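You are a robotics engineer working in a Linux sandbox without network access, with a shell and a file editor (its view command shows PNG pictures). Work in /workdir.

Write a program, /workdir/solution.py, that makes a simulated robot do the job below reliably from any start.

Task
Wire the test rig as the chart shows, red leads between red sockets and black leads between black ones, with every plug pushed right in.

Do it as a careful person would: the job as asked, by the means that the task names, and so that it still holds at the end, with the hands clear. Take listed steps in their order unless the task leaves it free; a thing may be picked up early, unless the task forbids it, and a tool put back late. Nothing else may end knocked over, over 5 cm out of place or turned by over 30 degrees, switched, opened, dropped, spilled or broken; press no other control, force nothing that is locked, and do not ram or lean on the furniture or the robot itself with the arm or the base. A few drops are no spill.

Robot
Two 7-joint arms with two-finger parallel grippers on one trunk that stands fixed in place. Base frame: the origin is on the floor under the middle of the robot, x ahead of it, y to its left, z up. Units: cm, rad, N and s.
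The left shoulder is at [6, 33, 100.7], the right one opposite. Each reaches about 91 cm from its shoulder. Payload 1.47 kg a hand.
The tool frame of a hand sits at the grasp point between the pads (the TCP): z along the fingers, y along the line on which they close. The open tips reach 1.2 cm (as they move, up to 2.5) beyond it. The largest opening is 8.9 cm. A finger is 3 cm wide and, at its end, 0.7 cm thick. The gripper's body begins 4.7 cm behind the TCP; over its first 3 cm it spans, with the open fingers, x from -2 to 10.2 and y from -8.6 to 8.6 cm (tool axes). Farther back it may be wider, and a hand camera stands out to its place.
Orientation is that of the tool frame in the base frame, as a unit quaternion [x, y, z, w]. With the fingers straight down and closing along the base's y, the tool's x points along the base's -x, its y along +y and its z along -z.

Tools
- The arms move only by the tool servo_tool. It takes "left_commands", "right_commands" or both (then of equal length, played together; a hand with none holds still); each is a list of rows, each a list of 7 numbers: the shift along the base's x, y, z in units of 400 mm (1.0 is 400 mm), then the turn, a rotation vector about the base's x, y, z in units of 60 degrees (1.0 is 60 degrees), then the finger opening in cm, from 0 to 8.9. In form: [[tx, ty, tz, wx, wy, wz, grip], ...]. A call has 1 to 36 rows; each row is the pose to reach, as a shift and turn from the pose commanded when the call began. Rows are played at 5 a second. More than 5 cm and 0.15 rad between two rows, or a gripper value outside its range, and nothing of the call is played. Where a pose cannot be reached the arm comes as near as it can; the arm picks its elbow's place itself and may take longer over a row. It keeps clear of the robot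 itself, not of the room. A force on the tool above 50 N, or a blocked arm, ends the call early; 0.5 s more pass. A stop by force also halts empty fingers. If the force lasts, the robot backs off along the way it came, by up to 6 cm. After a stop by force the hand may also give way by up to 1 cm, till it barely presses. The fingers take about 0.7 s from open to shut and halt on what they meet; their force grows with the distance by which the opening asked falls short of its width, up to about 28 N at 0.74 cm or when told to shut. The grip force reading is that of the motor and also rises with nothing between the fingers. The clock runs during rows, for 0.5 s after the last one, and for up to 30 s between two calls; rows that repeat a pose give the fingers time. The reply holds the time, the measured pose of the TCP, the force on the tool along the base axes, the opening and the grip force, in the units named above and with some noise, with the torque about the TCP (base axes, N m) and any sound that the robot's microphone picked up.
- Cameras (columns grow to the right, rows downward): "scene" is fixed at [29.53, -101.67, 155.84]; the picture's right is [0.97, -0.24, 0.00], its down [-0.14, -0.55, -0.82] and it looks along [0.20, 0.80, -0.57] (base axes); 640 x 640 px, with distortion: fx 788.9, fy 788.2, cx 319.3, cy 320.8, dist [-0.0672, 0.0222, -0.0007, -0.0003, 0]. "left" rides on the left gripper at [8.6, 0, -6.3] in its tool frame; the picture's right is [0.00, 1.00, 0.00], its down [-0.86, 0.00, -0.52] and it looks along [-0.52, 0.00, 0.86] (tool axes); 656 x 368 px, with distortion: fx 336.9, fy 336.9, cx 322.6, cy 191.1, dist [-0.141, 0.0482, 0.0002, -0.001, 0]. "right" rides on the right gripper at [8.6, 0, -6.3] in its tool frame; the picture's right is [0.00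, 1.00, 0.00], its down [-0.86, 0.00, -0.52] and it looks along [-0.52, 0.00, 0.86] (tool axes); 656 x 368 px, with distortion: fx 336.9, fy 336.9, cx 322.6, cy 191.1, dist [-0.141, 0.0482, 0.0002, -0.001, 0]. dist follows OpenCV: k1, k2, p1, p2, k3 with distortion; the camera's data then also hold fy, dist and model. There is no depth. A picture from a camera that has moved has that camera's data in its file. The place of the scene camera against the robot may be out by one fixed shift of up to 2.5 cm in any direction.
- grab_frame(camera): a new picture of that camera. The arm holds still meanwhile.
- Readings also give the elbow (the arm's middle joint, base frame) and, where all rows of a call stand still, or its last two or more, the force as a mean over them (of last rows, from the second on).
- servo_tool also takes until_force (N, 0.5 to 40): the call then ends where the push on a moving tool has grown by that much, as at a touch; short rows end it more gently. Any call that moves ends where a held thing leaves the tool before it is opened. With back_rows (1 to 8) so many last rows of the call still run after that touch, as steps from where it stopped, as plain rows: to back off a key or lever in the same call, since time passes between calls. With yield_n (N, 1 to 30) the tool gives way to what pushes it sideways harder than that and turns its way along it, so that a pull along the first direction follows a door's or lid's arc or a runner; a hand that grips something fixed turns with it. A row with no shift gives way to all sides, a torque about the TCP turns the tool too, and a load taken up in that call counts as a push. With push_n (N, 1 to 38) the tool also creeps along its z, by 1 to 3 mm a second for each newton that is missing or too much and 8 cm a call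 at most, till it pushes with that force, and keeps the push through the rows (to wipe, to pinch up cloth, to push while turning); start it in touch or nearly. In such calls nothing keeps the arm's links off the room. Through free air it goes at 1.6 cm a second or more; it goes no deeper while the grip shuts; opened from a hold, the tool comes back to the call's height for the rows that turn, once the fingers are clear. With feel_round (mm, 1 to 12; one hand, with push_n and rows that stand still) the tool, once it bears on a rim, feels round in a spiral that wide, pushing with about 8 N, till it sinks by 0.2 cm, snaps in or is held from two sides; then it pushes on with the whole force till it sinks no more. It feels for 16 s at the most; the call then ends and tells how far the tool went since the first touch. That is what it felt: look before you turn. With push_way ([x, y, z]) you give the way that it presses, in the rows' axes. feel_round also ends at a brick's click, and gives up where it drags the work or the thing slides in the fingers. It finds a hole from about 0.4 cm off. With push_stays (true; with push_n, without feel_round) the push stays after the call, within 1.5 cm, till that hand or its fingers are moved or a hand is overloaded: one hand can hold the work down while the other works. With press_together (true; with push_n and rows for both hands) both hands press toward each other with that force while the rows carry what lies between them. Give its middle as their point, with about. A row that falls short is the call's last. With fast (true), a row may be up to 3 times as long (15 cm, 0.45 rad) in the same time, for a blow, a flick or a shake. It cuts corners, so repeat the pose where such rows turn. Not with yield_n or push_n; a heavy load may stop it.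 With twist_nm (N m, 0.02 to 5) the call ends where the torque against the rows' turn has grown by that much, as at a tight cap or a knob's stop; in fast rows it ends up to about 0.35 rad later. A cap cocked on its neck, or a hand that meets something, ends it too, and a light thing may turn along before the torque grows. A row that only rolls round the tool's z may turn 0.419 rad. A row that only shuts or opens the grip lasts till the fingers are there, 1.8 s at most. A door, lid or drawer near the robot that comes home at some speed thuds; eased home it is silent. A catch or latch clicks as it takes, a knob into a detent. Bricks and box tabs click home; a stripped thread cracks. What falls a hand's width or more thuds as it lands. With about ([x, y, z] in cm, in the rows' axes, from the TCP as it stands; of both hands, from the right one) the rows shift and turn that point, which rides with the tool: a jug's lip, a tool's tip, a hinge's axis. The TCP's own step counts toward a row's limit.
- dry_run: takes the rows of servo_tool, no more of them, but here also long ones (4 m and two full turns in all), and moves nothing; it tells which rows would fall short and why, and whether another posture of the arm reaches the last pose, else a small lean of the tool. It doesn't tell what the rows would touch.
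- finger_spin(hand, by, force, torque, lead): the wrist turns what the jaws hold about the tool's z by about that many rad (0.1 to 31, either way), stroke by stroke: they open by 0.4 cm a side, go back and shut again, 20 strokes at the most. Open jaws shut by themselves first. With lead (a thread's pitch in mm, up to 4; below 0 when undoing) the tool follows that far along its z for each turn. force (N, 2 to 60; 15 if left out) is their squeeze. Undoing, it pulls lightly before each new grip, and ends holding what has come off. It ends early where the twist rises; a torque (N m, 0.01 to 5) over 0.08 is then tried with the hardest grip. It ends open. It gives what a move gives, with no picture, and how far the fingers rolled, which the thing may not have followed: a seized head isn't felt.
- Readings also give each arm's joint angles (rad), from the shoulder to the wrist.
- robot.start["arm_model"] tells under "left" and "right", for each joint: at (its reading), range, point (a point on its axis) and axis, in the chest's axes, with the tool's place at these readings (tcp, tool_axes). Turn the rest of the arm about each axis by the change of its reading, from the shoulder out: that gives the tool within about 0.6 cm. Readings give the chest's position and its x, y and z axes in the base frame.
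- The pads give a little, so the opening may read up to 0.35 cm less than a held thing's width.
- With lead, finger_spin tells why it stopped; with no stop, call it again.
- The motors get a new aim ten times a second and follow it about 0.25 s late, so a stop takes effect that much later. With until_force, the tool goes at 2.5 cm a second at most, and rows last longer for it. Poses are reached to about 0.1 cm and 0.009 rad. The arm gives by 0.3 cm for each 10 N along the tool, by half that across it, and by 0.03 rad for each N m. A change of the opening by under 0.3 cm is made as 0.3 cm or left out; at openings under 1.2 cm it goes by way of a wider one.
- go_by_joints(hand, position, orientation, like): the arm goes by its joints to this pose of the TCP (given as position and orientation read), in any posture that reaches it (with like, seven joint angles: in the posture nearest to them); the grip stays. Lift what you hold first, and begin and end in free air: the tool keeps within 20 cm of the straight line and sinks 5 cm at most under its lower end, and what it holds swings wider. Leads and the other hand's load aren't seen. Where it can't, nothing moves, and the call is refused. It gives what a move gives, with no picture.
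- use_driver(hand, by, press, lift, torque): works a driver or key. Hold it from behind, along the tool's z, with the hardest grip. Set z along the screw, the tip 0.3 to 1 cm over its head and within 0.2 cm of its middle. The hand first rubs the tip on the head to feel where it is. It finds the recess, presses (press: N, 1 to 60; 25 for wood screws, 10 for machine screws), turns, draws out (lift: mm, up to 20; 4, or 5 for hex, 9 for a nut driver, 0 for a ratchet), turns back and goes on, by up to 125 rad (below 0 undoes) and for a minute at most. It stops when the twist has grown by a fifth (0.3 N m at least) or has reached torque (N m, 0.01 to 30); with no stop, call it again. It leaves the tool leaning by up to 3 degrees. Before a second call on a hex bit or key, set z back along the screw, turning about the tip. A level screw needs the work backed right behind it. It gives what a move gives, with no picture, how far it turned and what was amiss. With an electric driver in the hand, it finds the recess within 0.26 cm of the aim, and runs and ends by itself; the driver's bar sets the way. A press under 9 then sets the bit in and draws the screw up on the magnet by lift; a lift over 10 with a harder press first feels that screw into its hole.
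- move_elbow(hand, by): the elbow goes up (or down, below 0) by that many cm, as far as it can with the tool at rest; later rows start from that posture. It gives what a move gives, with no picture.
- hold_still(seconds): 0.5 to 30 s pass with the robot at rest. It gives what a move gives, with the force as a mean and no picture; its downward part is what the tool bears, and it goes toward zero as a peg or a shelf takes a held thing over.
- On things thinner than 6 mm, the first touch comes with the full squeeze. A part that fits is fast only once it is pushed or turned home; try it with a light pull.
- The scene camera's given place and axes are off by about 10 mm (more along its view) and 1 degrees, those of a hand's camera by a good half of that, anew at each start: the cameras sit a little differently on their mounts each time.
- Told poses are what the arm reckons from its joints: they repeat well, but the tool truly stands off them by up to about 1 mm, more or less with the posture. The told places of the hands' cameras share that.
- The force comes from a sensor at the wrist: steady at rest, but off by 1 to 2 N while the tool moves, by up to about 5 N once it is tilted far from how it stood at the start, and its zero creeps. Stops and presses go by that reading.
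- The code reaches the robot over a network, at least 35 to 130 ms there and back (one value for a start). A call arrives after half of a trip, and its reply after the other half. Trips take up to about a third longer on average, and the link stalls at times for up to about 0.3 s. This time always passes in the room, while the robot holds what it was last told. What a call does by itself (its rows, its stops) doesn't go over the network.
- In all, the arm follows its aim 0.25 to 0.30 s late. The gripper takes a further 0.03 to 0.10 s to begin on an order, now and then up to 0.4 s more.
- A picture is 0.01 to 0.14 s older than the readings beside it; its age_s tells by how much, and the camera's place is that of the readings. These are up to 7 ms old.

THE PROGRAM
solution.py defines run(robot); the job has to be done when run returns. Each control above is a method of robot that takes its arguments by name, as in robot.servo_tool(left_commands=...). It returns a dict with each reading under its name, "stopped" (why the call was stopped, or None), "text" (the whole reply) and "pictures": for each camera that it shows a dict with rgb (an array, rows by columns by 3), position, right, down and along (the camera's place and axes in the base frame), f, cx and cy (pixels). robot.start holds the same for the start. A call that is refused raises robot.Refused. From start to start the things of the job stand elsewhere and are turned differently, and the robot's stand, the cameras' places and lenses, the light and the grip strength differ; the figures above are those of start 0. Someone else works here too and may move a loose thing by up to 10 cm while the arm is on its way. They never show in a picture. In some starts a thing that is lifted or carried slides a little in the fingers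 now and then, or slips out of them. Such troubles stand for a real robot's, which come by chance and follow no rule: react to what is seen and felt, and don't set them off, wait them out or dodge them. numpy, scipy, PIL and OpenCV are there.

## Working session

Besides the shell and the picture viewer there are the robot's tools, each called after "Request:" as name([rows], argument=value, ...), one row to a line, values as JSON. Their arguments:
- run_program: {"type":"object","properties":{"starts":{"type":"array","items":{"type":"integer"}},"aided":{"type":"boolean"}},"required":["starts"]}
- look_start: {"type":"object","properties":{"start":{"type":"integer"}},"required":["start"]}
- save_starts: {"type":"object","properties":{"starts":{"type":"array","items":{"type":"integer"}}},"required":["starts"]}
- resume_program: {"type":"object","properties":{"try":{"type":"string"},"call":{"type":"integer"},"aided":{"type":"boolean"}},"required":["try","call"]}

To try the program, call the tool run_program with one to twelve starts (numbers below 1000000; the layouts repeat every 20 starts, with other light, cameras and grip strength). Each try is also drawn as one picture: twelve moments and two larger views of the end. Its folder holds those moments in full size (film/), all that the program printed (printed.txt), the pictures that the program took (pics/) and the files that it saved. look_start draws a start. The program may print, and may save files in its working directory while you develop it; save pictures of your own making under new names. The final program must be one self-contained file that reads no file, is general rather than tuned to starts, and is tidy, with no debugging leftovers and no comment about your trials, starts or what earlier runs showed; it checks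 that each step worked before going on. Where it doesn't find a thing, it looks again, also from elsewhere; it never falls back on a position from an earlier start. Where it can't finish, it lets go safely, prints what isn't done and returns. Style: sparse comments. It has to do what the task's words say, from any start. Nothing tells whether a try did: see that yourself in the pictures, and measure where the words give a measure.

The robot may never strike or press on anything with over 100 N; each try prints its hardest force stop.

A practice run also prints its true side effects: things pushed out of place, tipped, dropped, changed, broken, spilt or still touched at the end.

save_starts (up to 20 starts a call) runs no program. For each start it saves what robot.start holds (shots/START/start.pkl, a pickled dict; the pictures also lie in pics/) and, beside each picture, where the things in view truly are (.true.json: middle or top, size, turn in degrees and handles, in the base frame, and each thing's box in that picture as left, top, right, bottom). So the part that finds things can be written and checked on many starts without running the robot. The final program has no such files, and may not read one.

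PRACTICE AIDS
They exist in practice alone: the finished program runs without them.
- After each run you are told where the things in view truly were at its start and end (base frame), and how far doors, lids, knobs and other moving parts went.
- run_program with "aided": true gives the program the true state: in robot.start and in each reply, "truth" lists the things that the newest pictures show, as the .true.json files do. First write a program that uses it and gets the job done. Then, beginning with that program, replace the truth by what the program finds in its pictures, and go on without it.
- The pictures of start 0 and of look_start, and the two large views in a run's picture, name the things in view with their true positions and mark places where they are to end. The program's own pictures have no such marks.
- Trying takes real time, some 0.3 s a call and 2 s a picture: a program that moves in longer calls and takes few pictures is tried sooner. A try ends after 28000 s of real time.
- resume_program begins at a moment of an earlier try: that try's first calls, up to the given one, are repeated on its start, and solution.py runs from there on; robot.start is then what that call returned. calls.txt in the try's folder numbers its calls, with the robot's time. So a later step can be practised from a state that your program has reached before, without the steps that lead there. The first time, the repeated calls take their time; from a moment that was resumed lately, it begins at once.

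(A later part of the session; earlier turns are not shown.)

View /workdir/v/a.png

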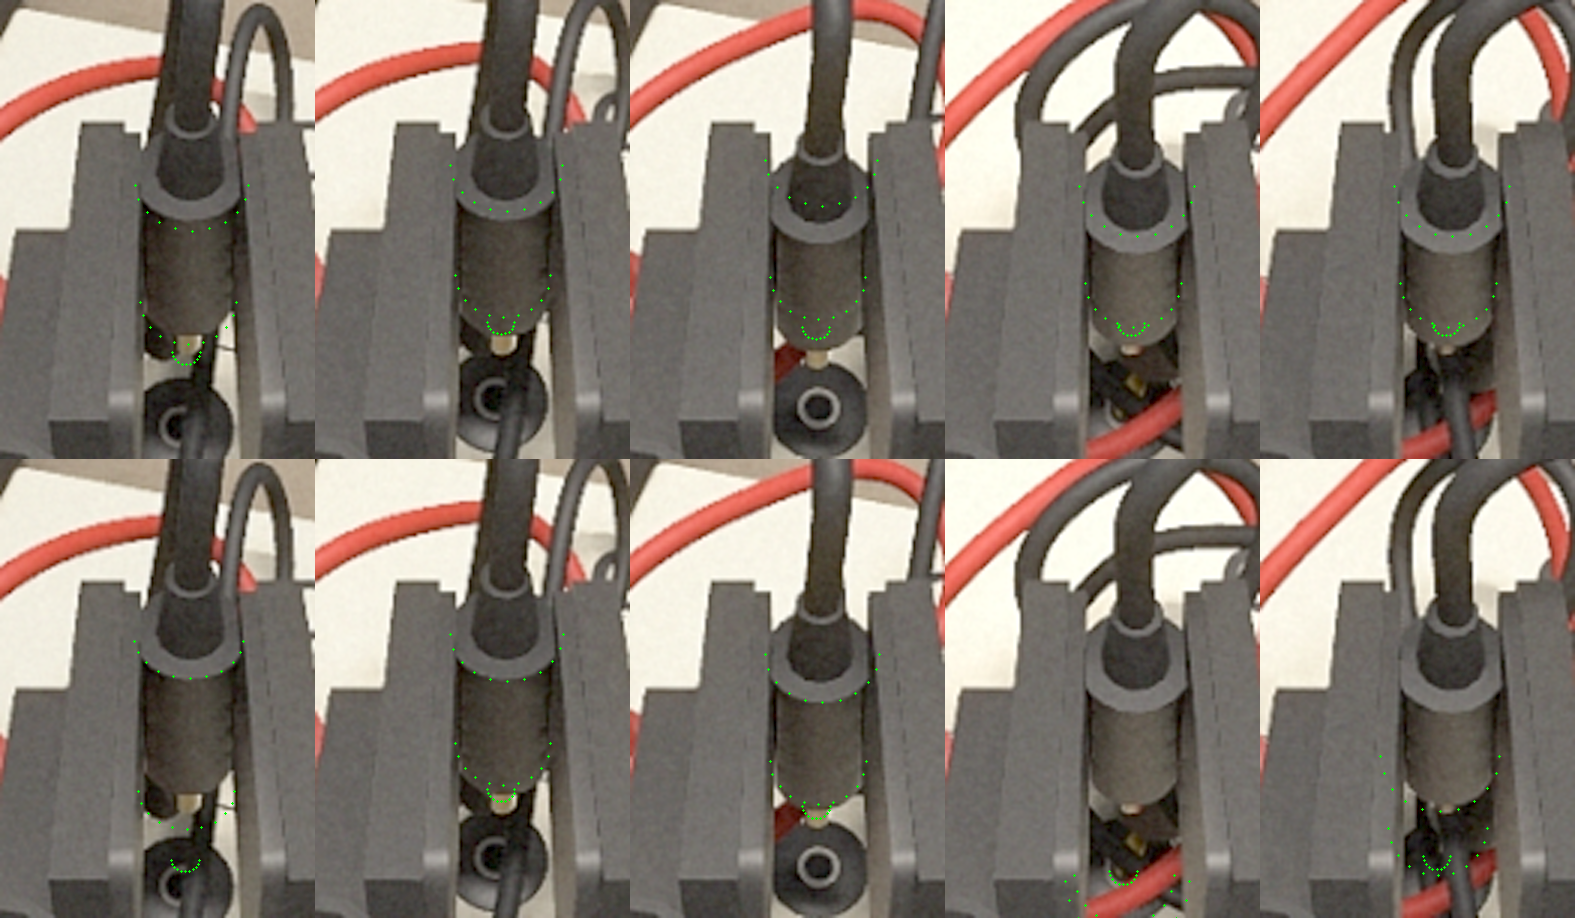

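```bash
cd /workdir; wc -l src/*; cat src/80_job.py
```

```text
    88 src/10_geometry.py
   100 src/20_kinematics.py
    85 src/30_camera.py
   100 src/40_sockets.py
   180 src/50_world.py
   258 src/55_leads.py
   228 src/57_pairing.py
   250 src/60_arm.py
   394 src/70_plan.py
   529 src/80_job.py
  2212 total
# ---------------------------------------------------------------- the job

MAX_SETBACKS = 18


class Job:
    def __init__(self, robot):
        self.robot, self.readings, self.heard_snap = robot, dict(robot.start), False
        self.world = World()
        self.arms = {hand: Arm(self, hand) for hand in HANDS}
        self.left, self.right = self.arms["left"], self.arms["right"]
        self.left.other, self.right.other = self.right, self.left
        # Until the wall has been seen, only the room that the left arm already takes is known to be free.
        self.world.wall = float(max((self.left.kin.balls(self.left.q, WIDE)[0, :, 1] + BALL_RADII).max(), 47.0))
        self.leads = {colour: Leads(colour, self.world) for colour in COLOURS}
        self.setbacks = {task: 0 for task in itertools.product(CHART[::-1], COLOURS)}
        self.busy, self.task, self.focus = self.left, next(iter(self.setbacks)), 0.0
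        self.failed, self.doubts, self.searches, self.shifts = [], [], 0, 0

    def call(self, name, **arguments):
        reply = getattr(self.robot, name)(**arguments)
        self.readings.update(reply)
        self.heard_snap |= any(line.startswith("heard") and "snap" in line for line in reply["text"].splitlines())
        return reply

    def use(self, arm):
        arm.other.park()
        self.busy = arm
        return arm

    def arm_choices(self):
        return sorted(((arm, 0.4 * (arm is not self.busy) + arm.mishaps) for arm in self.arms.values()),
                      key=lambda choice: choice[1])

    def plugs(self):
        return [plug for leads in self.leads.values() for plug in leads.loose + list(leads.seated.values())]

    def middle(self, link):
        return np.mean([self.world.sockets[key][1] for key in itertools.product(link, COLOURS)])

    # ------------------------------------------------------------ looking

    def look_round(self, y, variant=0, arm=None):
        """Four pictures of the sockets and the bench before them, round one place along the row."""
        world = self.world
        dx, dy = ((0, 0), (4, -11), (-4, 11), (-9, 0), (9, 0), (0, -24), (0, 24))[variant % 7]
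        y = min(y + dy, world.wall - 27)
        if arm is None:
            arm = self.busy if abs(y - self.busy.kin.shoulder[1]) < 42 else self.busy.other
        self.use(arm).set_grip(WIDE)
        side = 1 if arm.pose[0][1] > y else -1
        views = [arm.look_from([world.row + dx - back, y + side * aside, world.bench + 37],
                               [world.row + dx - aim, y + side * aside * 0.7, world.bench])
                 for back, aim, aside in ((20, 10, 9), (4, 11, 9), (4, 11, -9), (20, 12, -9))]
        return [view for view in views if view is not None]

    def find_sockets(self):
        """Find the sockets and calibrate both hand cameras on them; returns the pictures taken."""
        world, top = self.world, self.world.bench + 6.7
        views = [View(self.robot.start["pictures"][hand], arm.mount, hand, arm.grip) for hand, arm in self.arms.items()]
        first = [view.at_height(pixels, top)[0, 0] for view in views for pixels in find_pairs(view, top)]
        if first:
            world.row = float(np.median(first))
        for arm in self.arms.values():
            arm.move(np.r_[arm.pose[0][:2], max(arm.pose[0][2], top + 26)], grip=WIDE)
        for variant in range(6):
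            views += self.look_round(-16, variant, self.right) + self.look_round(22, variant, self.left)
            pairs = match_pairs(views, top)
            if len(pairs) == len(PORTS):
                break
            world.row = float(np.median([places[0, 0] for places, _ in pairs])) if pairs else 45.0 + 7 * variant
            views = views[-8:] if len(pairs) > len(PORTS) else views
        else:
            raise Trouble(f"{len(pairs)} socket pairs were found instead of {len(PORTS)}.")
        sockets, sightings = {}, []
        for port, (places, seen) in zip(PORTS, pairs):
            for k, colour in enumerate(COLOURS):
                sockets[port, colour] = places[k]
                sightings += [(view, (port, colour), pixels[k]) for view, pixels in seen]
        adjust(sockets, sightings, {hand: arm.mount for hand, arm in self.arms.items()})
        for view in views:
            view.place(view.mount)
        world.set_rig(sockets, views)
        return views

    def survey(self):
        world, views = self.world, self.find_sockets()
        amplifier = world.units[0]
        world.wall = max(world.wall, amplifier.middle[1] + amplifier.high[1])
        wall = find_wall(views, world)
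        if wall is None:
            view = self.left.look_from([world.row - 14, world.wall - 18, world.bench + 37],
                                       [world.row - 14, world.wall - 5, world.bench])
            wall = view and find_wall([view], world)
        if wall is not None:
            world.wall = wall - 0.5
        dev("survey", self, wall)
        self.take_in(views)

    def take_in(self, views):
        if len(views) < 2:
            return
        self.world.track(views, self.world.units)
        for view in views:
            add_maps(view, self.world)
        for leads in self.leads.values():
            leads.update(views)
        cords = [plug.cord for plug in self.plugs() if plug.port and plug.cord is not None]
        self.world.arches = np.concatenate([np.zeros((0, 3))] + cords)
        for red, black in itertools.product(*(self.leads[colour].free_leads() for colour in COLOURS)):
            if red[0].cord is not None and black[0].cord is not None:
                votes = lies_over(views, self.world, red[0].cord, black[0].cord)
                if votes:
                    top, bottom = (red, black) if votes > 0 else (black, red)
                    for plug in top + bottom:
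                        plug.under = (plug.under - set(bottom)) | (set(top) if plug in bottom else set())
        dev("seen", self, views)

    # ------------------------------------------------------------ handling a plug

    def look_closer(self, arm, plug, grasp):
        """Check from close by that the plug is still there, and refine its place."""
        views = [arm.look()]
        if arm.move(grasp.p + 3.5 * grasp.retreat, grasp.R, until_force=4):
            raise Trouble("something is in the way over a plug")
        views.append(arm.look())
        for view in views:
            add_maps(view, self.world)
        near = fit_plug(views, self.world, plug.colour, plug.centre, plug.axis, 0.4)
        dev("near", plug, near)
        if near is None and grasp.kind == "ends":
            return
        if near is None or not plug.refine(near, views[1].p, self.world.bench):
            self.doubts.append(plug.centre)
            self.leads[plug.colour].forget(plug)
            raise Trouble("a plug is no longer where it was seen")
        grasp.follow(plug)

    def close_on(self, arm, grasp):
        room = min(grasp.tip_room(self.world), 0.45 if grasp.kind == "ends" else 1.0)
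        feel = room < 0.7 and grasp.retreat[2] > 0.8
        way = interpolate([arm.pose, (grasp.p + 2.2 * grasp.retreat, grasp.R), (grasp.p + 0.9 * grasp.retreat, grasp.R)])
        way += interpolate([way[-1], (grasp.p - (room + 0.35) * feel * grasp.retreat, grasp.R)], 0.25)
        touched = arm.play(way, until_force=3)
        short = (arm.pose[0] - grasp.p) @ grasp.retreat
        dev("touch", touched, short, room, feel)
        if touched and short > grasp.slack:
            raise Trouble("the fingers met something on their way to a plug")
        if touched or feel:
            arm.move(arm.pose[0] + (0.08 if touched else 0.2) * grasp.retreat)
        arm.set_grip(0)
        if not grasp.holds(arm.width):
            raise Trouble(f"the fingers closed to {arm.width:.1f} cm, which is not the width of the {grasp.kind}")
        grasp.settle(arm.pose)
        arm.force_at_grasp = arm.force

    def take(self, plug, plan):
        arm, grasp = self.use(plan.arm), plan.grasp
        arm.set_grip(grasp.opening)
        if not arm.take_posture(plan.posture):
            arm.mishaps += 0.5
            arm.bad_postures.append(plan.posture)
            raise Trouble("the arm found no way to a plug")
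        standing = grasp.kind != "cord" and self.world.socket_under(plug) is not None
        try:
            if grasp.kind != "cord" and not standing:
                self.look_closer(arm, plug, grasp)
            self.close_on(arm, grasp)
        except Trouble:
            self.failed.append((grasp.p, grasp.R))
            self.let_go(arm, grasp)
            raise
        if standing:
            arm.move(arm.pose[0] + 2 * UP, step=0.4, until_force=14)

    def let_go(self, arm, grasp):
        arm.set_grip(grasp.opening)
        p, R = arm.pose
        if p[2] < self.world.bench + 12:
            arm.move(p + 5 * unit(UP - 2 * R[:, 2]), until_force=5)

    def draw_out(self, arm, grasp, plug):
        """If the held plug was held back by a cord that is caught under a unit, pull that cord free."""
        snag, held = snag_to_draw(self.world, plug), arm.pose[1] @ grasp.centre
        dev("snag", snag, arm.force_at_stop - arm.force_at_grasp)
        if snag is None or grasp.kind == "cord" or not grasp.holds(arm.width):
            return
        back, pulls = snag.spot - arm.pose[0] - held, [np.inf]
        if (arm.force_at_stop - arm.force_at_grasp) @ unit(back) < 1.5:
            return
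        plug.cord = None
        for length in np.arange(max(norm(back), 13), CORD_LENGTH, 3):
            place = snag.foot + length * snag.way
            line = interpolate([arm.pose, (place - held, arm.pose[1])], 1.0)
            if plug.mate is not None and plug.mate.port and norm(place - plug.mate.tail) > CORD_LENGTH - 3:
                break
            if arm.end_of(line) is None or arm.play(line, until_force=12):
                break
            pulls.append(norm(arm.force - arm.force_at_grasp))
            dev("drawn", length, pulls[-1])
            if pulls[-1] > 17 or (len(pulls) > 3 and max(pulls[-2:]) < 2.5):
                break

    def carry(self, arm, grasp, plug, waypoints, force=5.0):
        stopped = arm.feel_through(waypoints, force)
        if stopped:
            self.draw_out(arm, grasp, plug)
        return stopped

    def route_to_bench(self, arm, grasp, plug, aim):
        others = [other for other in self.plugs() if other not in (plug, plug.mate)]
        if plug.mate is not None:
            others.append(Plug(plug.colour, plug.mate.centre, plug.mate.axis))
            others[-1].cord = None if plug.mate.cord is None else plug.mate.cord[:18]
        clutter = clutter_near(plug, others, self.world.bench, arm.pose[0], 45)
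        anchor = next((end for end in (plug, plug.mate) if end is not None and end.port), None)
        routes = ways_to_bench(self.world, grasp, arm.pose, clutter, anchor, aim)[:120]
        safe = (route for route in routes if arm.end_of(interpolate([arm.pose] + route), 0.1) is not None)
        return next((route for route in itertools.islice(safe, 6) if arm.can_follow(route)), None)

    def lay_down(self, arm, grasp, plug, aim=None, way_back=()):
        """Put what the hand holds down on open bench, going as far along `way_back` as that needs."""
        for waypoint in [None, *way_back]:
            if waypoint is not None:
                arm.feel_through([waypoint], 6)
            if arm.width < 0.1:
                break
            route = self.route_to_bench(arm, grasp, plug, aim)
            dev("lay", route and route[-1][0])
            if route is not None and not self.carry(arm, grasp, plug, route, 6):
                break
        if arm.width > 0.1:
            p, R = arm.pose
            drop = min((p + R @ grasp.centre)[2] - PIN_R, lowest_finger((p, R)) - 0.15) - self.world.bench
            way = interpolate([(p, R), (p - drop * UP, R)], 0.25)
            while len(way) > 1 and arm.end_of(way, -1) is None:
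                way.pop()
            arm.play(way, until_force=3)
            if grasp.kind != "cord":
                plug.centre, plug.axis = arm.pose[0] + arm.pose[1] @ grasp.centre, arm.pose[1] @ grasp.axis
        self.let_go(arm, grasp)

    def line_up(self, arm, grasp, key, yaw, least_clarity):
        """Measure the held plug and the hole in one picture; returns the hole's place and whether it is in sight."""
        for _ in range(4):
            if not grasp.holds(arm.width):
                raise Trouble("a plug slipped out of the fingers")
            view, before, socket = arm.look(), grasp.tip, self.world.sockets[key]
            centre, axis, clear = fit_held(view, arm.pose, grasp.centre, grasp.axis)
            tilt = np.arccos(min(1.0, axis @ grasp.axis))
            hole, plain = find_hole(view, socket)
            dev("held", centre - grasp.centre, axis, tilt, clear, hole - socket, plain)
            if clear.sum() < least_clarity + 2 * tilt:
                centre, axis, tilt = grasp.centre, grasp.axis, 0.0
            grasp.centre, grasp.axis = centre, axis
            moved = plain < 0.75 and self.world.track([view], [self.world.unit_of(key)])
            if norm(grasp.tip - before) < 0.25 and tilt < 0.1 and not moved:
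                return (socket, False) if plain < 0.75 else (hole, True)
            way = [grasp.hover(self.world.sockets[key], yaw), grasp.over(self.world.sockets[key], yaw, -PIN_L)]
            if tilt >= 0.1 and not (-0.1 < axis[2] < 0.55 and arm.end_of(interpolate([arm.pose] + way), -0.5) is not None):
                raise Trouble("a plug has turned too far in the fingers")
            if arm.feel_through(way[:1]):
                raise Trouble("the hand met something over a socket")
        raise Trouble("the plug does not stay still in the fingers")

    def regrip(self, arm, grasp, hole, depth):
        """Take a fresh hold, well clear of the top, of a plug that stands part way in its socket."""
        arm.set_grip(RELEASE)
        p, R = arm.pose
        centre = np.r_[(p + R @ grasp.tip)[:2], hole[2] - min(depth, PIN_L - 0.3) + REACH]
        arm.move(p + max(0.2, hole[2] + 1.0 - lowest_finger(arm.pose)) * UP)
        arm.set_grip(0)
        p, R = arm.pose
        grasp.centre, grasp.axis = (centre - p) @ R * [1, 0, 1], unit(-UP @ R * [1, 0, 1])
        if not grasp.holds(arm.width):
            raise Trouble("the fingers missed a plug that stands in its socket")

    def push_home(self, arm, grasp, hole, yaw):
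        """Lower the pin into the hole and push; returns how deep it went, and whether it snapped in."""
        # Coming down the line of sight makes up for the one thing that the picture can't tell.
        way = interpolate([arm.pose, grasp.sighting(hole, yaw, 2.0), grasp.sighting(hole, yaw, 0.7)], 1.0)
        way += interpolate([way[-1], grasp.sighting(hole, yaw, 0.05), grasp.over(hole, yaw, -PIN_L - 0.4)], 0.2)
        self.heard_snap = False
        arm.play(way, until_force=4)
        dev("first", arm.pose[0] - grasp.over(hole, yaw, 0)[0])
        if grasp.depth(arm.pose, hole) > -0.6:
            arm.play([arm.pose] * 8, push_n=22, push_way=(-UP).tolist(), feel_round=5,
                     about=(arm.pose[1] @ grasp.tip + PIN_L / 2 * UP).tolist())
        dev("pushed", arm, grasp.depth(arm.pose, hole), self.heard_snap)
        return grasp.depth(arm.pose, hole), self.heard_snap

    def sweep(self, arm, grasp, key, yaw, angle):
        """Brush cords off a socket with the tip of the pin; one under the barrel keeps the plug from going home."""
        floor, R = np.inf, arm.pose[1]
        for start, end in strokes(self.world, grasp, key, yaw, angle):
            if not arm.feel_through([(start + 2 * UP, R), (start + 0.7 * UP, R)], 4):
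                arm.move(start - 0.5 * UP, step=0.15, until_force=2.5)
                floor = min(floor, arm.pose[0][2])
                line = [(np.r_[p[:2], floor], R) for p in (start + 0.6 * unit(end - start), end)]
                arm.play(interpolate([arm.pose] + line, 0.45), until_force=3)
                dev("stroke", end - start, floor - start[2], norm(arm.pose[0] - start))
                # Rising from the stroke's end could hook a cord that the fingers have slid under.
                arm.move(np.r_[start[:2], floor + 0.3], step=1.0, until_force=6)
            arm.feel_through([(start + 2 * UP, R)])

    def insert(self, arm, grasp, key, yaw):
        for attempt, angle in enumerate((0, 0.8, -0.5, None)):
            hole, in_sight = self.line_up(arm, grasp, key, yaw, 0.9 if attempt % 2 else 1.25)
            depth, snapped = self.push_home(arm, grasp, hole, yaw)
            if depth > 0.7:
                if snapped:
                    return
                self.regrip(arm, grasp, hole, depth)
            arm.move(arm.pose[0] + (2 + np.clip(depth, -1, PIN_L)) * UP, step=0.5, until_force=14)
            if angle is not None and (depth > 0.7 or not in_sight):
                self.sweep(arm, grasp, key, yaw, angle)
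            if arm.feel_through([grasp.hover(self.world.sockets[key], yaw)]):
                break
        raise Trouble("a plug did not go home")

    def choose_way(self, arm, grasp, key):
        """The best way on from where the arm now stands that its controller, too, can follow."""
        ways = ways_to_socket(self.world, grasp, key)
        if ways:
            paths = [interpolate([arm.pose] + way.route + way.finish, 5.0, 0.2) for way in ways]
            cost = simulate(arm, [arm.q] * len(ways), paths) + [way.cost for way in ways]
            for i in np.argsort(cost)[:8]:
                dev("way", cost[i], ways[i].yaw, len(ways[i].route))
                if np.isfinite(cost[i]) and arm.can_follow(ways[i].route + ways[i].finish[:2]):
                    return ways[i]
        return None

    def plug_in(self, plug, port, plan):
        arm, grasp, key = plan.arm, plan.grasp, (port, plug.colour)
        dev("plan", plug, port, plan)
        self.take(plug, plan)
        way, way_back = self.choose_way(arm, grasp, key), []
        try:
            if way is None:
                arm.bad_postures.append(plan.posture)
                raise Trouble("the arm has no way from a plug to its socket")
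            for waypoint in way.route:
                stopped = self.carry(arm, grasp, plug, [waypoint])
                if stopped:
                    arm.mishaps += 0.5
                    raise Trouble(f"a plug could not be carried to its socket ({stopped})")
                way_back.insert(0, waypoint)
            self.insert(arm, grasp, key, way.yaw)
        except Trouble:
            self.failed.append((grasp.p, grasp.R))
            self.lay_down(arm, grasp, plug, self.handy_place(port), way_back or grasp.way_back())
            raise
        self.leads[plug.colour].seat(plug, port)
        arm.set_grip(RELEASE)
        arm.feel_through(way_out(arm.pose, way.yaw), 4)
        self.failed, self.searches, self.shifts = [], 0, 0
        for arm in self.arms.values():
            arm.mishaps, arm.bad_postures = 0, []

    def handy_place(self, port):
        """Where along the bench a plug for this port is best laid; near the shoulders, only the middle is handy."""
        socket = self.world.sockets[port, "red"]
        return socket[1] * (0.4 if socket[0] < 56 else 0.7)

    # ------------------------------------------------------------ the order of work

    def grasps_of(self, plug, least_contact=1.0):
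        return barrel_grasps(self.world, plug, self.plugs(), self.failed, least_contact)

    def plan_insertion(self, plug, port):
        grasps = self.grasps_of(plug)[:4]
        for lean in (0.28, 0.4):
            grasps += barrel_grasps(self.world, plug, self.plugs(), self.failed, 0.9, [lean])[:1]
        return best_plan(self.arm_choices(), cheapest(grasps),
                         lambda grasp: ways_to_socket(self.world, grasp, (port, plug.colour)))

    def plan_shift(self, plug):
        """How to draw a plug into the open by any hold; of a seated plug, its lead's loose end."""
        near = (self.world, plug, self.plugs(), self.failed)
        grasps = cord_grasps(*near)[:4]
        if not plug.port:
            grasps += self.grasps_of(plug, 0.6)[:2] + end_grasps(*near)[:6]
            if plug.mate is not None and plug.mate.port:
                grasps += cord_grasps(self.world, plug.mate, *near[2:])[:2]
        return best_plan(self.arm_choices(), cheapest(grasps),
                         lambda grasp: [Way(0, 0, [(grasp.p + 2 * grasp.retreat, grasp.R)],
                                            [(grasp.p + 3 * grasp.retreat + 5 * UP, grasp.R)])])

    def shift(self, plug, plan, aim=None):
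        dev("shift", plug, plan)
        self.shifts += 1
        self.take(plug, plan)
        self.lay_down(plan.arm, plan.grasp, plug, aim, plan.grasp.way_back())
        if plan.grasp.kind == "cord":
            self.leads[plug.colour].forget(plug.mate if plug.port else plug)

    def advance(self, choices):
        """Take the best of (cost, link, plug, port): put the plug in, or first move it to where it can be taken."""
        best, shift_plans = (np.inf,), {}
        for cost, link, plug, port in sorted(choices, key=lambda choice: choice[0]):
            if best[0] < cost + 1.5:
                break
            plan = self.plan_insertion(plug, port)
            dev("option", cost, plug, port, plan)
            if plan is not None and cost + plan.cost < best[0]:
                best = (cost + plan.cost, link, plug, port, plan, False)
            strain = 6.5 if plan is None else plan.cost - plan.grasp.cost
            cost += 1.3 + 1.5 * min(self.shifts, 2) + min(strain, 6.5)
            if cost < best[0] and plug not in shift_plans:
                plan = shift_plans[plug] = self.plan_shift(plug)
                if plan is not None and cost + plan.grasp.cost < best[0]:
                    best = (cost + plan.grasp.cost, link, plug, port, plan, True)
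        if len(best) == 1:
            self.doubts += [plug.centre for plug in shift_plans]
            raise Missing("no way was found to take a plug")
        _, link, plug, port, plan, shift_first = best
        self.task, self.focus = (link, plug.colour), 0.5 * (plug.centre[1] + self.middle(link))
        if shift_first:
            out_of_reach = plan.grasp.kind == "barrel" and self.world.rig_distance(plug.centre) > 3
            aim = self.handy_place(port) if out_of_reach or self.shifts else None
            self.focus = plug.centre[1] - 4 if aim is None else 0.5 * (aim + plug.centre[1])
            self.setbacks[self.task] += 0.5
            self.shift(plug, plan, aim)
        else:
            self.plug_in(plug, port, plan)

    def finish_lead(self, link, end):
        self.task, self.focus = (link, end.colour), self.middle(link) + 4
        if end.mate is not None and (end.surety > 0.7 or self.searches > 2):
            self.advance([(0, link, end.mate, PARTNER[end.port])])
            return
        plan = self.plan_shift(end) if self.searches and self.searches % 2 == 0 else None
        if plan is None:
            raise Missing(f"the other end of a {end.colour} lead was not found")
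        self.searches += 1
        self.setbacks[self.task] += 1
        self.shift(end, plan)

    def beginnings(self, leads):
        """Ways to begin a lead of one colour, as (cost, link, plug, port)."""
        world = self.world
        links = [link for link in CHART if not any(port in leads.seated for port in link)]
        groups = leads.free_leads()

        def doubt(group):
            return 4 * (len(group) == 1) + sum(8 * max(0, 0.8 - plug.score)
                                               + sum(norm(plug.centre - spot) < 1.5 for spot in self.doubts)
                                               for plug in group)

        def misfit(link, group):
            return (np.mean([plug.centre[1] for plug in group]) - self.middle(link) - 10) ** 2 + 1000 * doubt(group)

        count = min(len(links), len(groups))
        matches = min((list(zip(some, others)) for some in itertools.combinations(links, count)
                       for others in itertools.permutations(groups, count)),
                      key=lambda match: sum(misfit(*pair) for pair in match))
        for link, group in matches:
            setbacks = self.setbacks[link, leads.colour]
            gaps = [float(world.rig_distance(plug.centre)) for plug in group]
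            covered = any(top.port is None for plug in group for top in plug.under)
            # From right to left, the finished leads hang clear of the plugs that are still to be taken.
            cost = 2.5 * CHART[::-1].index(link) + 4 * covered + 0.08 * min(*gaps, 15) + 0.3 * setbacks + doubt(group)
            # Close to the shoulder, a hand reaches OUT only from the right, so the red plug has to go in first.
            if "OUT" in link and leads.colour == "black" and "OUT" not in self.leads["red"].seated:
                cost += 3 + 4 * (world.sockets["OUT", "red"][0] < 56)
            caught = [snag is not None and snag.vanishes for snag in (snag_to_draw(world, plug) for plug in group)]
            for plug, gap, short in zip(group, gaps, caught) if setbacks < MAX_SETBACKS else ():
                later = 0.5 * (gap > min(gaps)) + 8 * (any(caught) and not short)
                if plug.mate is not None:
                    # The cord will draw the second plug toward the rig.
                    drawn = Plug(plug.colour, plug.mate.centre + 2.5 * AHEAD, plug.mate.axis)
                    later += min([3.2] + [grasp.cost for grasp in barrel_grasps(world, drawn, [], [])])
                yield cost + later, link, plug, link[1]
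                yield cost + later + 1.2, link, plug, link[0]

    def undone(self):
        return [(link, colour) for link, colour in self.setbacks
                if not all(port in self.leads[colour].seated for port in link)]

    def to_do(self):
        return [task for task in self.undone() if self.setbacks[task] < MAX_SETBACKS]

    def step(self):
        for link, colour in self.to_do():
            for port in link:
                if port in self.leads[colour].seated:
                    return self.finish_lead(link, self.leads[colour].seated[port])
        self.task = self.to_do()[0]
        self.focus = self.middle(self.task[0]) + 6
        choices = [choice for leads in self.leads.values() for choice in self.beginnings(leads)]
        if not choices:
            raise Missing("no free lead was found")
        return self.advance(choices)

    def withdraw(self):
        for arm in (self.busy, self.busy.other):
            arm.set_grip(max(arm.grip, RELEASE))
            arm.get_clear()
            arm.park()

    def work(self):
        self.survey()
        while self.to_do():
            variant = 0
            try:
                self.step()
            except Trouble as trouble:
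                print(f"{'-'.join(self.task[0])}, {self.task[1]}: {trouble}")
                self.setbacks[self.task] += 1
                if isinstance(trouble, Missing):
                    self.searches += 1
                    variant = self.searches - 1
            self.busy.get_clear()
            self.take_in(self.look_round(self.focus, variant))
            if not self.to_do():
                for link in CHART[::2]:
                    self.take_in(self.look_round(self.middle(link)))


def run(robot):
    job = Job(robot)
    try:
        job.work()
    except (Trouble, robot.Refused) as trouble:
        print(trouble)
    finally:
        job.withdraw()
    for link, colour in job.undone():
        print(f"Not done: the {colour} lead from {link[0]} to {link[1]}.")
```

```bash
cd /workdir; cat src/57_pairing.py
```

```text
def support(views, world, colour, path):
    """The share of a cord's path that the views bear out, of what they can see of it."""
    seen = np.array([visibility(view, world, colour, path) for view in views])
    value = np.array([view.sample(view.cord_map[colour], path) for view in views])
    clear = seen.sum(0) > 1.5
    return float(np.mean((seen * value).sum(0)[clear] / seen.sum(0)[clear] > 0.3)) if clear.sum() > 3 else 1.0


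def best_pairs(ends, weights):
    """The pairing of some of the ends with the greatest total weight."""
    if len(ends) < 2:
        return 0.0, []
    first, rest = ends[0], ends[1:]
    best = best_pairs(rest, weights)
    for other in rest:
        weight = weights.get(frozenset((first, other)), 0)
        if weight > 0:
            total, pairs = best_pairs([end for end in rest if end is not other], weights)
            if total + weight > best[0]:
                best = (total + weight, pairs + [(first, other)])
    return best


def lies_over(views, world, red, black):
    """Where two cords cross on the bench: above 0 if the red one is on top, below 0 if the black one is."""
    fine = [np.array([np.interp(np.arange(0, len(cord) - 1, 0.125), np.arange(len(cord)), column)
                      for column in cord.T]).T for cord in (red, black)]
    gaps = cKDTree(fine[1][:, :2]).query(fine[0][:, :2])[0]
    votes = 0
    for i in np.flatnonzero((gaps < 0.15) & (gaps == ndimage.minimum_filter1d(gaps, 25))):
        piece = fine[0][max(i - 14, 0):i + 15]
        side = unit(np.cross(piece[-1] - piece[0], UP))
        band = piece[:, None] + np.linspace(-0.35, 0.35, 7)[:, None] * side
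        dips = []
        for view in views:
            if visibility(view, world, "red", piece).min() > 0.9:
                rgb = view.sample(view.rgb, band).astype(float)
                glow = (rgb[..., 0] - rgb[..., 1]).max(1)
                dips.append(glow.min() / max(np.percentile(glow, 70), 1))
        if dips:
            dev("crossing", piece[len(piece) // 2], np.array(dips))
            votes += 1 if np.median(dips) > 0.6 else -1
    return votes


class Leads:
    """What is known of the plugs of one colour, and of which two share a cord."""

    def __init__(self, colour, world):
        self.colour, self.world = colour, world
        self.loose, self.seated = [], {}

    def open_ends(self):
        return [plug for port, plug in self.seated.items() if PARTNER[port] not in self.seated]

    def free_leads(self):
        """The plugs of each lead that has no end in a socket."""
        groups = []
        for plug in self.loose:
            if plug.mate is None:
                groups.append([plug])
            elif plug.mate.port is None and [plug.mate, plug] not in groups:
                groups.append([plug, plug.mate])
        return groups

    def forget(self, plug):
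        self.loose = [other for other in self.loose if other is not plug]

    def seat(self, plug, port):
        self.forget(plug)
        plug.port, plug.cord, self.seated[port] = port, None, plug
        self.world.filled.add((port, self.colour))

    def unseat(self, plug):
        self.world.filled.remove((plug.port, self.colour))
        del self.seated[plug.port]

    def in_sight(self, views, point):
        return sum(visibility(view, self.world, self.colour, point[None])[0] for view in views) > 1.5

    def is_empty(self, views, socket):
        """Whether at least two slanting views show the bare top where a plug in this socket would be."""
        covered = []
        for view in views:
            side = unit(np.cross(view.p - socket, UP))
            barrel = socket + np.array([z * UP + w * side for z in (1.5, 1.9, 2.3, 2.7) for w in (-0.4, 0, 0.4)])
            if unit(view.p - socket)[2] < 0.9 and norm(view.p - socket) < 48 and view.sample(view.free, barrel).min() > 0.99:
                maps = [*view.plug_map.values(), *view.cord_map.values()]
                covered.append(np.max([view.sample(image, barrel) for image in maps], 0).mean())
        dev("covered", self.colour, covered)
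        return len(covered) >= 2 and max(covered) < 0.4

    def update(self, views):
        for port, plug in list(self.seated.items()):
            socket = self.world.sockets[port, self.colour]
            plug.centre, plug.axis = socket + BARREL_L / 2 * UP, -UP
            if self.is_empty(views, socket):
                print(f"The {self.colour} plug is no longer in {port}.")
                self.unseat(plug)
        most = len(PORTS) + 3 - len(self.seated)
        fresh = [plug for plug in find_plugs(views, self.world, self.colour) if plug.score > 0.55][:most]
        kept = []
        for old in self.loose:
            same = [new for new in fresh if norm(new.centre - old.centre) < 1.2 and new.axis @ old.axis > 0.85]
            sight = sum(visibility(view, self.world, self.colour, np.array([old.tail, old.tip])).min() > 0.9
                        and norm(view.p - old.centre) < 46 for view in views)
            if same:
                fresh.remove(same[0])
                if sight >= 2 or same[0].score > old.score:
                    old.centre, old.axis, old.score = same[0].centre, same[0].axis, same[0].score
            thick = thickness(views, self.world, self.colour, old.centre)
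            if same or (sight < 2 and (thick is None or thick > 0.3)):
                kept.append(old)
        self.loose = sorted(kept + fresh, key=lambda plug: -plug.score)[:most]
        self.pair(views, fresh)
        for a, b in CHART:
            if a in self.seated and b in self.seated:
                self.follow_arch(views, self.seated[a], self.seated[b])

    def follow_arch(self, views, a, b):
        """Trace the cord of a finished lead, from both ends where it can't be followed all the way."""
        ends = [end for end in (a, b) if self.in_sight(views, end.tail)]
        if all(end.cord is not None and support(views, self.world, self.colour, end.cord) > 0.8 for end in ends):
            return
        for end in ends:
            other = b if end is a else a
            arrivals, end.cord = trace(views, self.world, end, [other] + self.loose)
            dev("arch", end, other, arrivals)
            if other in arrivals:
                end.cord, other.cord = arrivals[other][1], arrivals[other][1][::-1]
                return

    def pair(self, views, fresh):
        ends = self.open_ends() + self.loose
        weights, cords = {}, {}
        for a, b in itertools.combinations(ends, 2):
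            gap = norm(a.tail - b.tail)
            if gap < CORD_LENGTH + 3 and not (a.port and b.port):
                weight = sum(np.clip((plug.score - 0.65) * 5, -0.6, 0.4) for plug in (a, b))
                side_by_side = gap < 6.5 and a.axis @ b.axis > 0.8 and a.centre[2] < self.world.bench + 2
                weight += 0.8 * side_by_side + 0.5 * (a.mate is b) * min(a.surety, 4)
                weights[frozenset((a, b))] = weight + 0.6 * (b in fresh and a.mate is not None and a.mate not in ends)
        for plug in ends:
            whole = plug.cord is not None and len(plug.cord) > 35 and plug.mate in ends
            if whole and support(views, self.world, self.colour, plug.cord) > 0.8:
                continue
            if not self.in_sight(views, plug.tail):
                continue
            arrivals, cords[plug] = trace(views, self.world, plug, [end for end in ends if end is not plug])
            for end, (fit, path) in arrivals.items():
                if fit > 0.07 and frozenset((plug, end)) in weights:
                    weights[frozenset((plug, end))] += 1.75 + 3 * fit
                    cords[plug, end] = path
        total, pairs = best_pairs(ends, weights)
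        for plug in ends:
            plug.mate, plug.surety, plug.cord = None, 0.0, cords.get(plug, plug.cord)
        for a, b in pairs:
            a.mate, b.mate = b, a
            a.surety = b.surety = total - best_pairs(ends, {**weights, frozenset((a, b)): 0})[0]
            for one, other in ((a, b), (b, a)):
                if (one, other) in cords:
                    one.cord, other.cord = cords[one, other], cords[one, other][::-1]
        self.loose = [plug for plug in self.loose if plug.mate is not None or plug.score > 0.66]


# ---------------------------------------------------------------- the held plug

def fit_held(view, pose, centre, axis):
    """The held plug's centre and axis in the tool frame, from the edges seen between the fingers.

    Its distance from the camera can't be seen and is kept. Also returns how clear the edges were.
    """
    p, R = pose
    image = np.log(cv2.GaussianBlur(view.rgb.astype(np.float32), (0, 0), 0.6) + 12)
    eye, side = (view.p - p) @ R, np.eye(3)[1]
    tip = centre + axis * (BARREL_L / 2 + PIN_L)
    ray = unit(tip - eye)
    down = np.cross(ray, side)

    def edges(shift, tilt, lateral):
        a = turn(tilt[:, None] * side) @ axis
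        c = tip + shift[:, None] * down + lateral[:, None] * side - a * (BARREL_L / 2 + PIN_L)
        near = np.cross(a, side)

        def contrast(along, rims, across_way):
            """Rims are (toward the camera, sideways); across_way is (down, sideways) for each."""
            rims, across_way = np.array(rims), np.array(across_way)
            points = (c + along * a)[:, None] + rims[:, :1] * near[:, None] + rims[:, 1:] * side
            gap = 0.045 * (across_way[:, :1] * down + across_way[:, 1:] * side)
            lower, upper = (view.project(p + (points + way * gap) @ R.T)[0] for way in (1, -1))
            return ((lookup(image, lower) - lookup(image, upper)) * view.inside(lower, 0)[..., None]).mean(1)

        def arc(radius, angles):
            return ([[radius * np.cos(t), radius * np.sin(t)] for t in angles],
                    [[np.cos(t), 0.85 * np.sin(t)] for t in angles])

        front = contrast(BARREL_L / 2, *arc(BARREL_R, (-0.9, -0.7, -0.5, 0.5, 0.7, 0.9)))
        rear = contrast(-BARREL_L / 2, *arc(BARREL_R, (-0.7, -0.45, -0.2, 0, 0.2, 0.45, 0.7)))
        pin = contrast(BARREL_L / 2 + PIN_L - 0.1, *arc(PIN_R - 0.03, (-1.5, -0.9, -0.3, 0.3, 0.9, 1.5)))
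        clear = np.sqrt(1.2 * np.tanh(np.maximum(np.c_[front[:, 1:].mean(1), -rear[:, 0], pin[:, 2]], 0) / 1.2))
        # The barrel's side is smooth, so an edge across it speaks against the pose.
        rough = np.max([np.abs(contrast(along, *arc(BARREL_R, (-0.4, 0, 0.4)))).max(1)
                        for along in np.arange(-1.1, 1.15, 0.14)], 0)
        return clear.sum(1) - 1.5 * rough - 0.8 * tilt ** 2 - 0.15 * shift ** 2 - 2 * lateral ** 2, c, a, clear

    best = np.zeros(3)
    for spans, counts in (((1.4, 0.45, 0.12), (95, 31, 3)), ((0.05, 0.04, 0.08), (9, 9, 9))):
        grid = np.meshgrid(*[middle + np.linspace(-s, s, n) for middle, s, n in zip(best, spans, counts)])
        grid = np.array([g.ravel() for g in grid])
        score, centres, axes, clear = edges(*grid)
        i = int(score.argmax())
        best = grid[:, i]
    return centres[i], axes[i], clear[i]


def find_hole(view, socket, reach=0.9):
    """The socket's hole, a dark spot in a bright ring, near where it should be; and how clear it is."""
    if not view.inside(view.project(socket)[0], 8):
        return socket, 0.0
    level = np.log(view.rgb[..., 1].astype(np.float32) + 12)
    grid = level_grid(-reach, reach, -reach, reach, 0, 0.025).reshape(-1, 3) + socket
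    spokes = np.array([heading(t) for t in np.arange(12) * np.pi / 6])
    hole, ring, cap = (view.sample(level, grid[:, None] + r * spokes) for r in (0.1, 0.28, 0.48))
    score = np.sort(ring - 0.7 * hole - 0.3 * cap, 1)[:, :9].mean(1)
    score[~view.inside(view.project(grid)[0], 7)] = 0
    return grid[score.argmax()], float(score.max())
```

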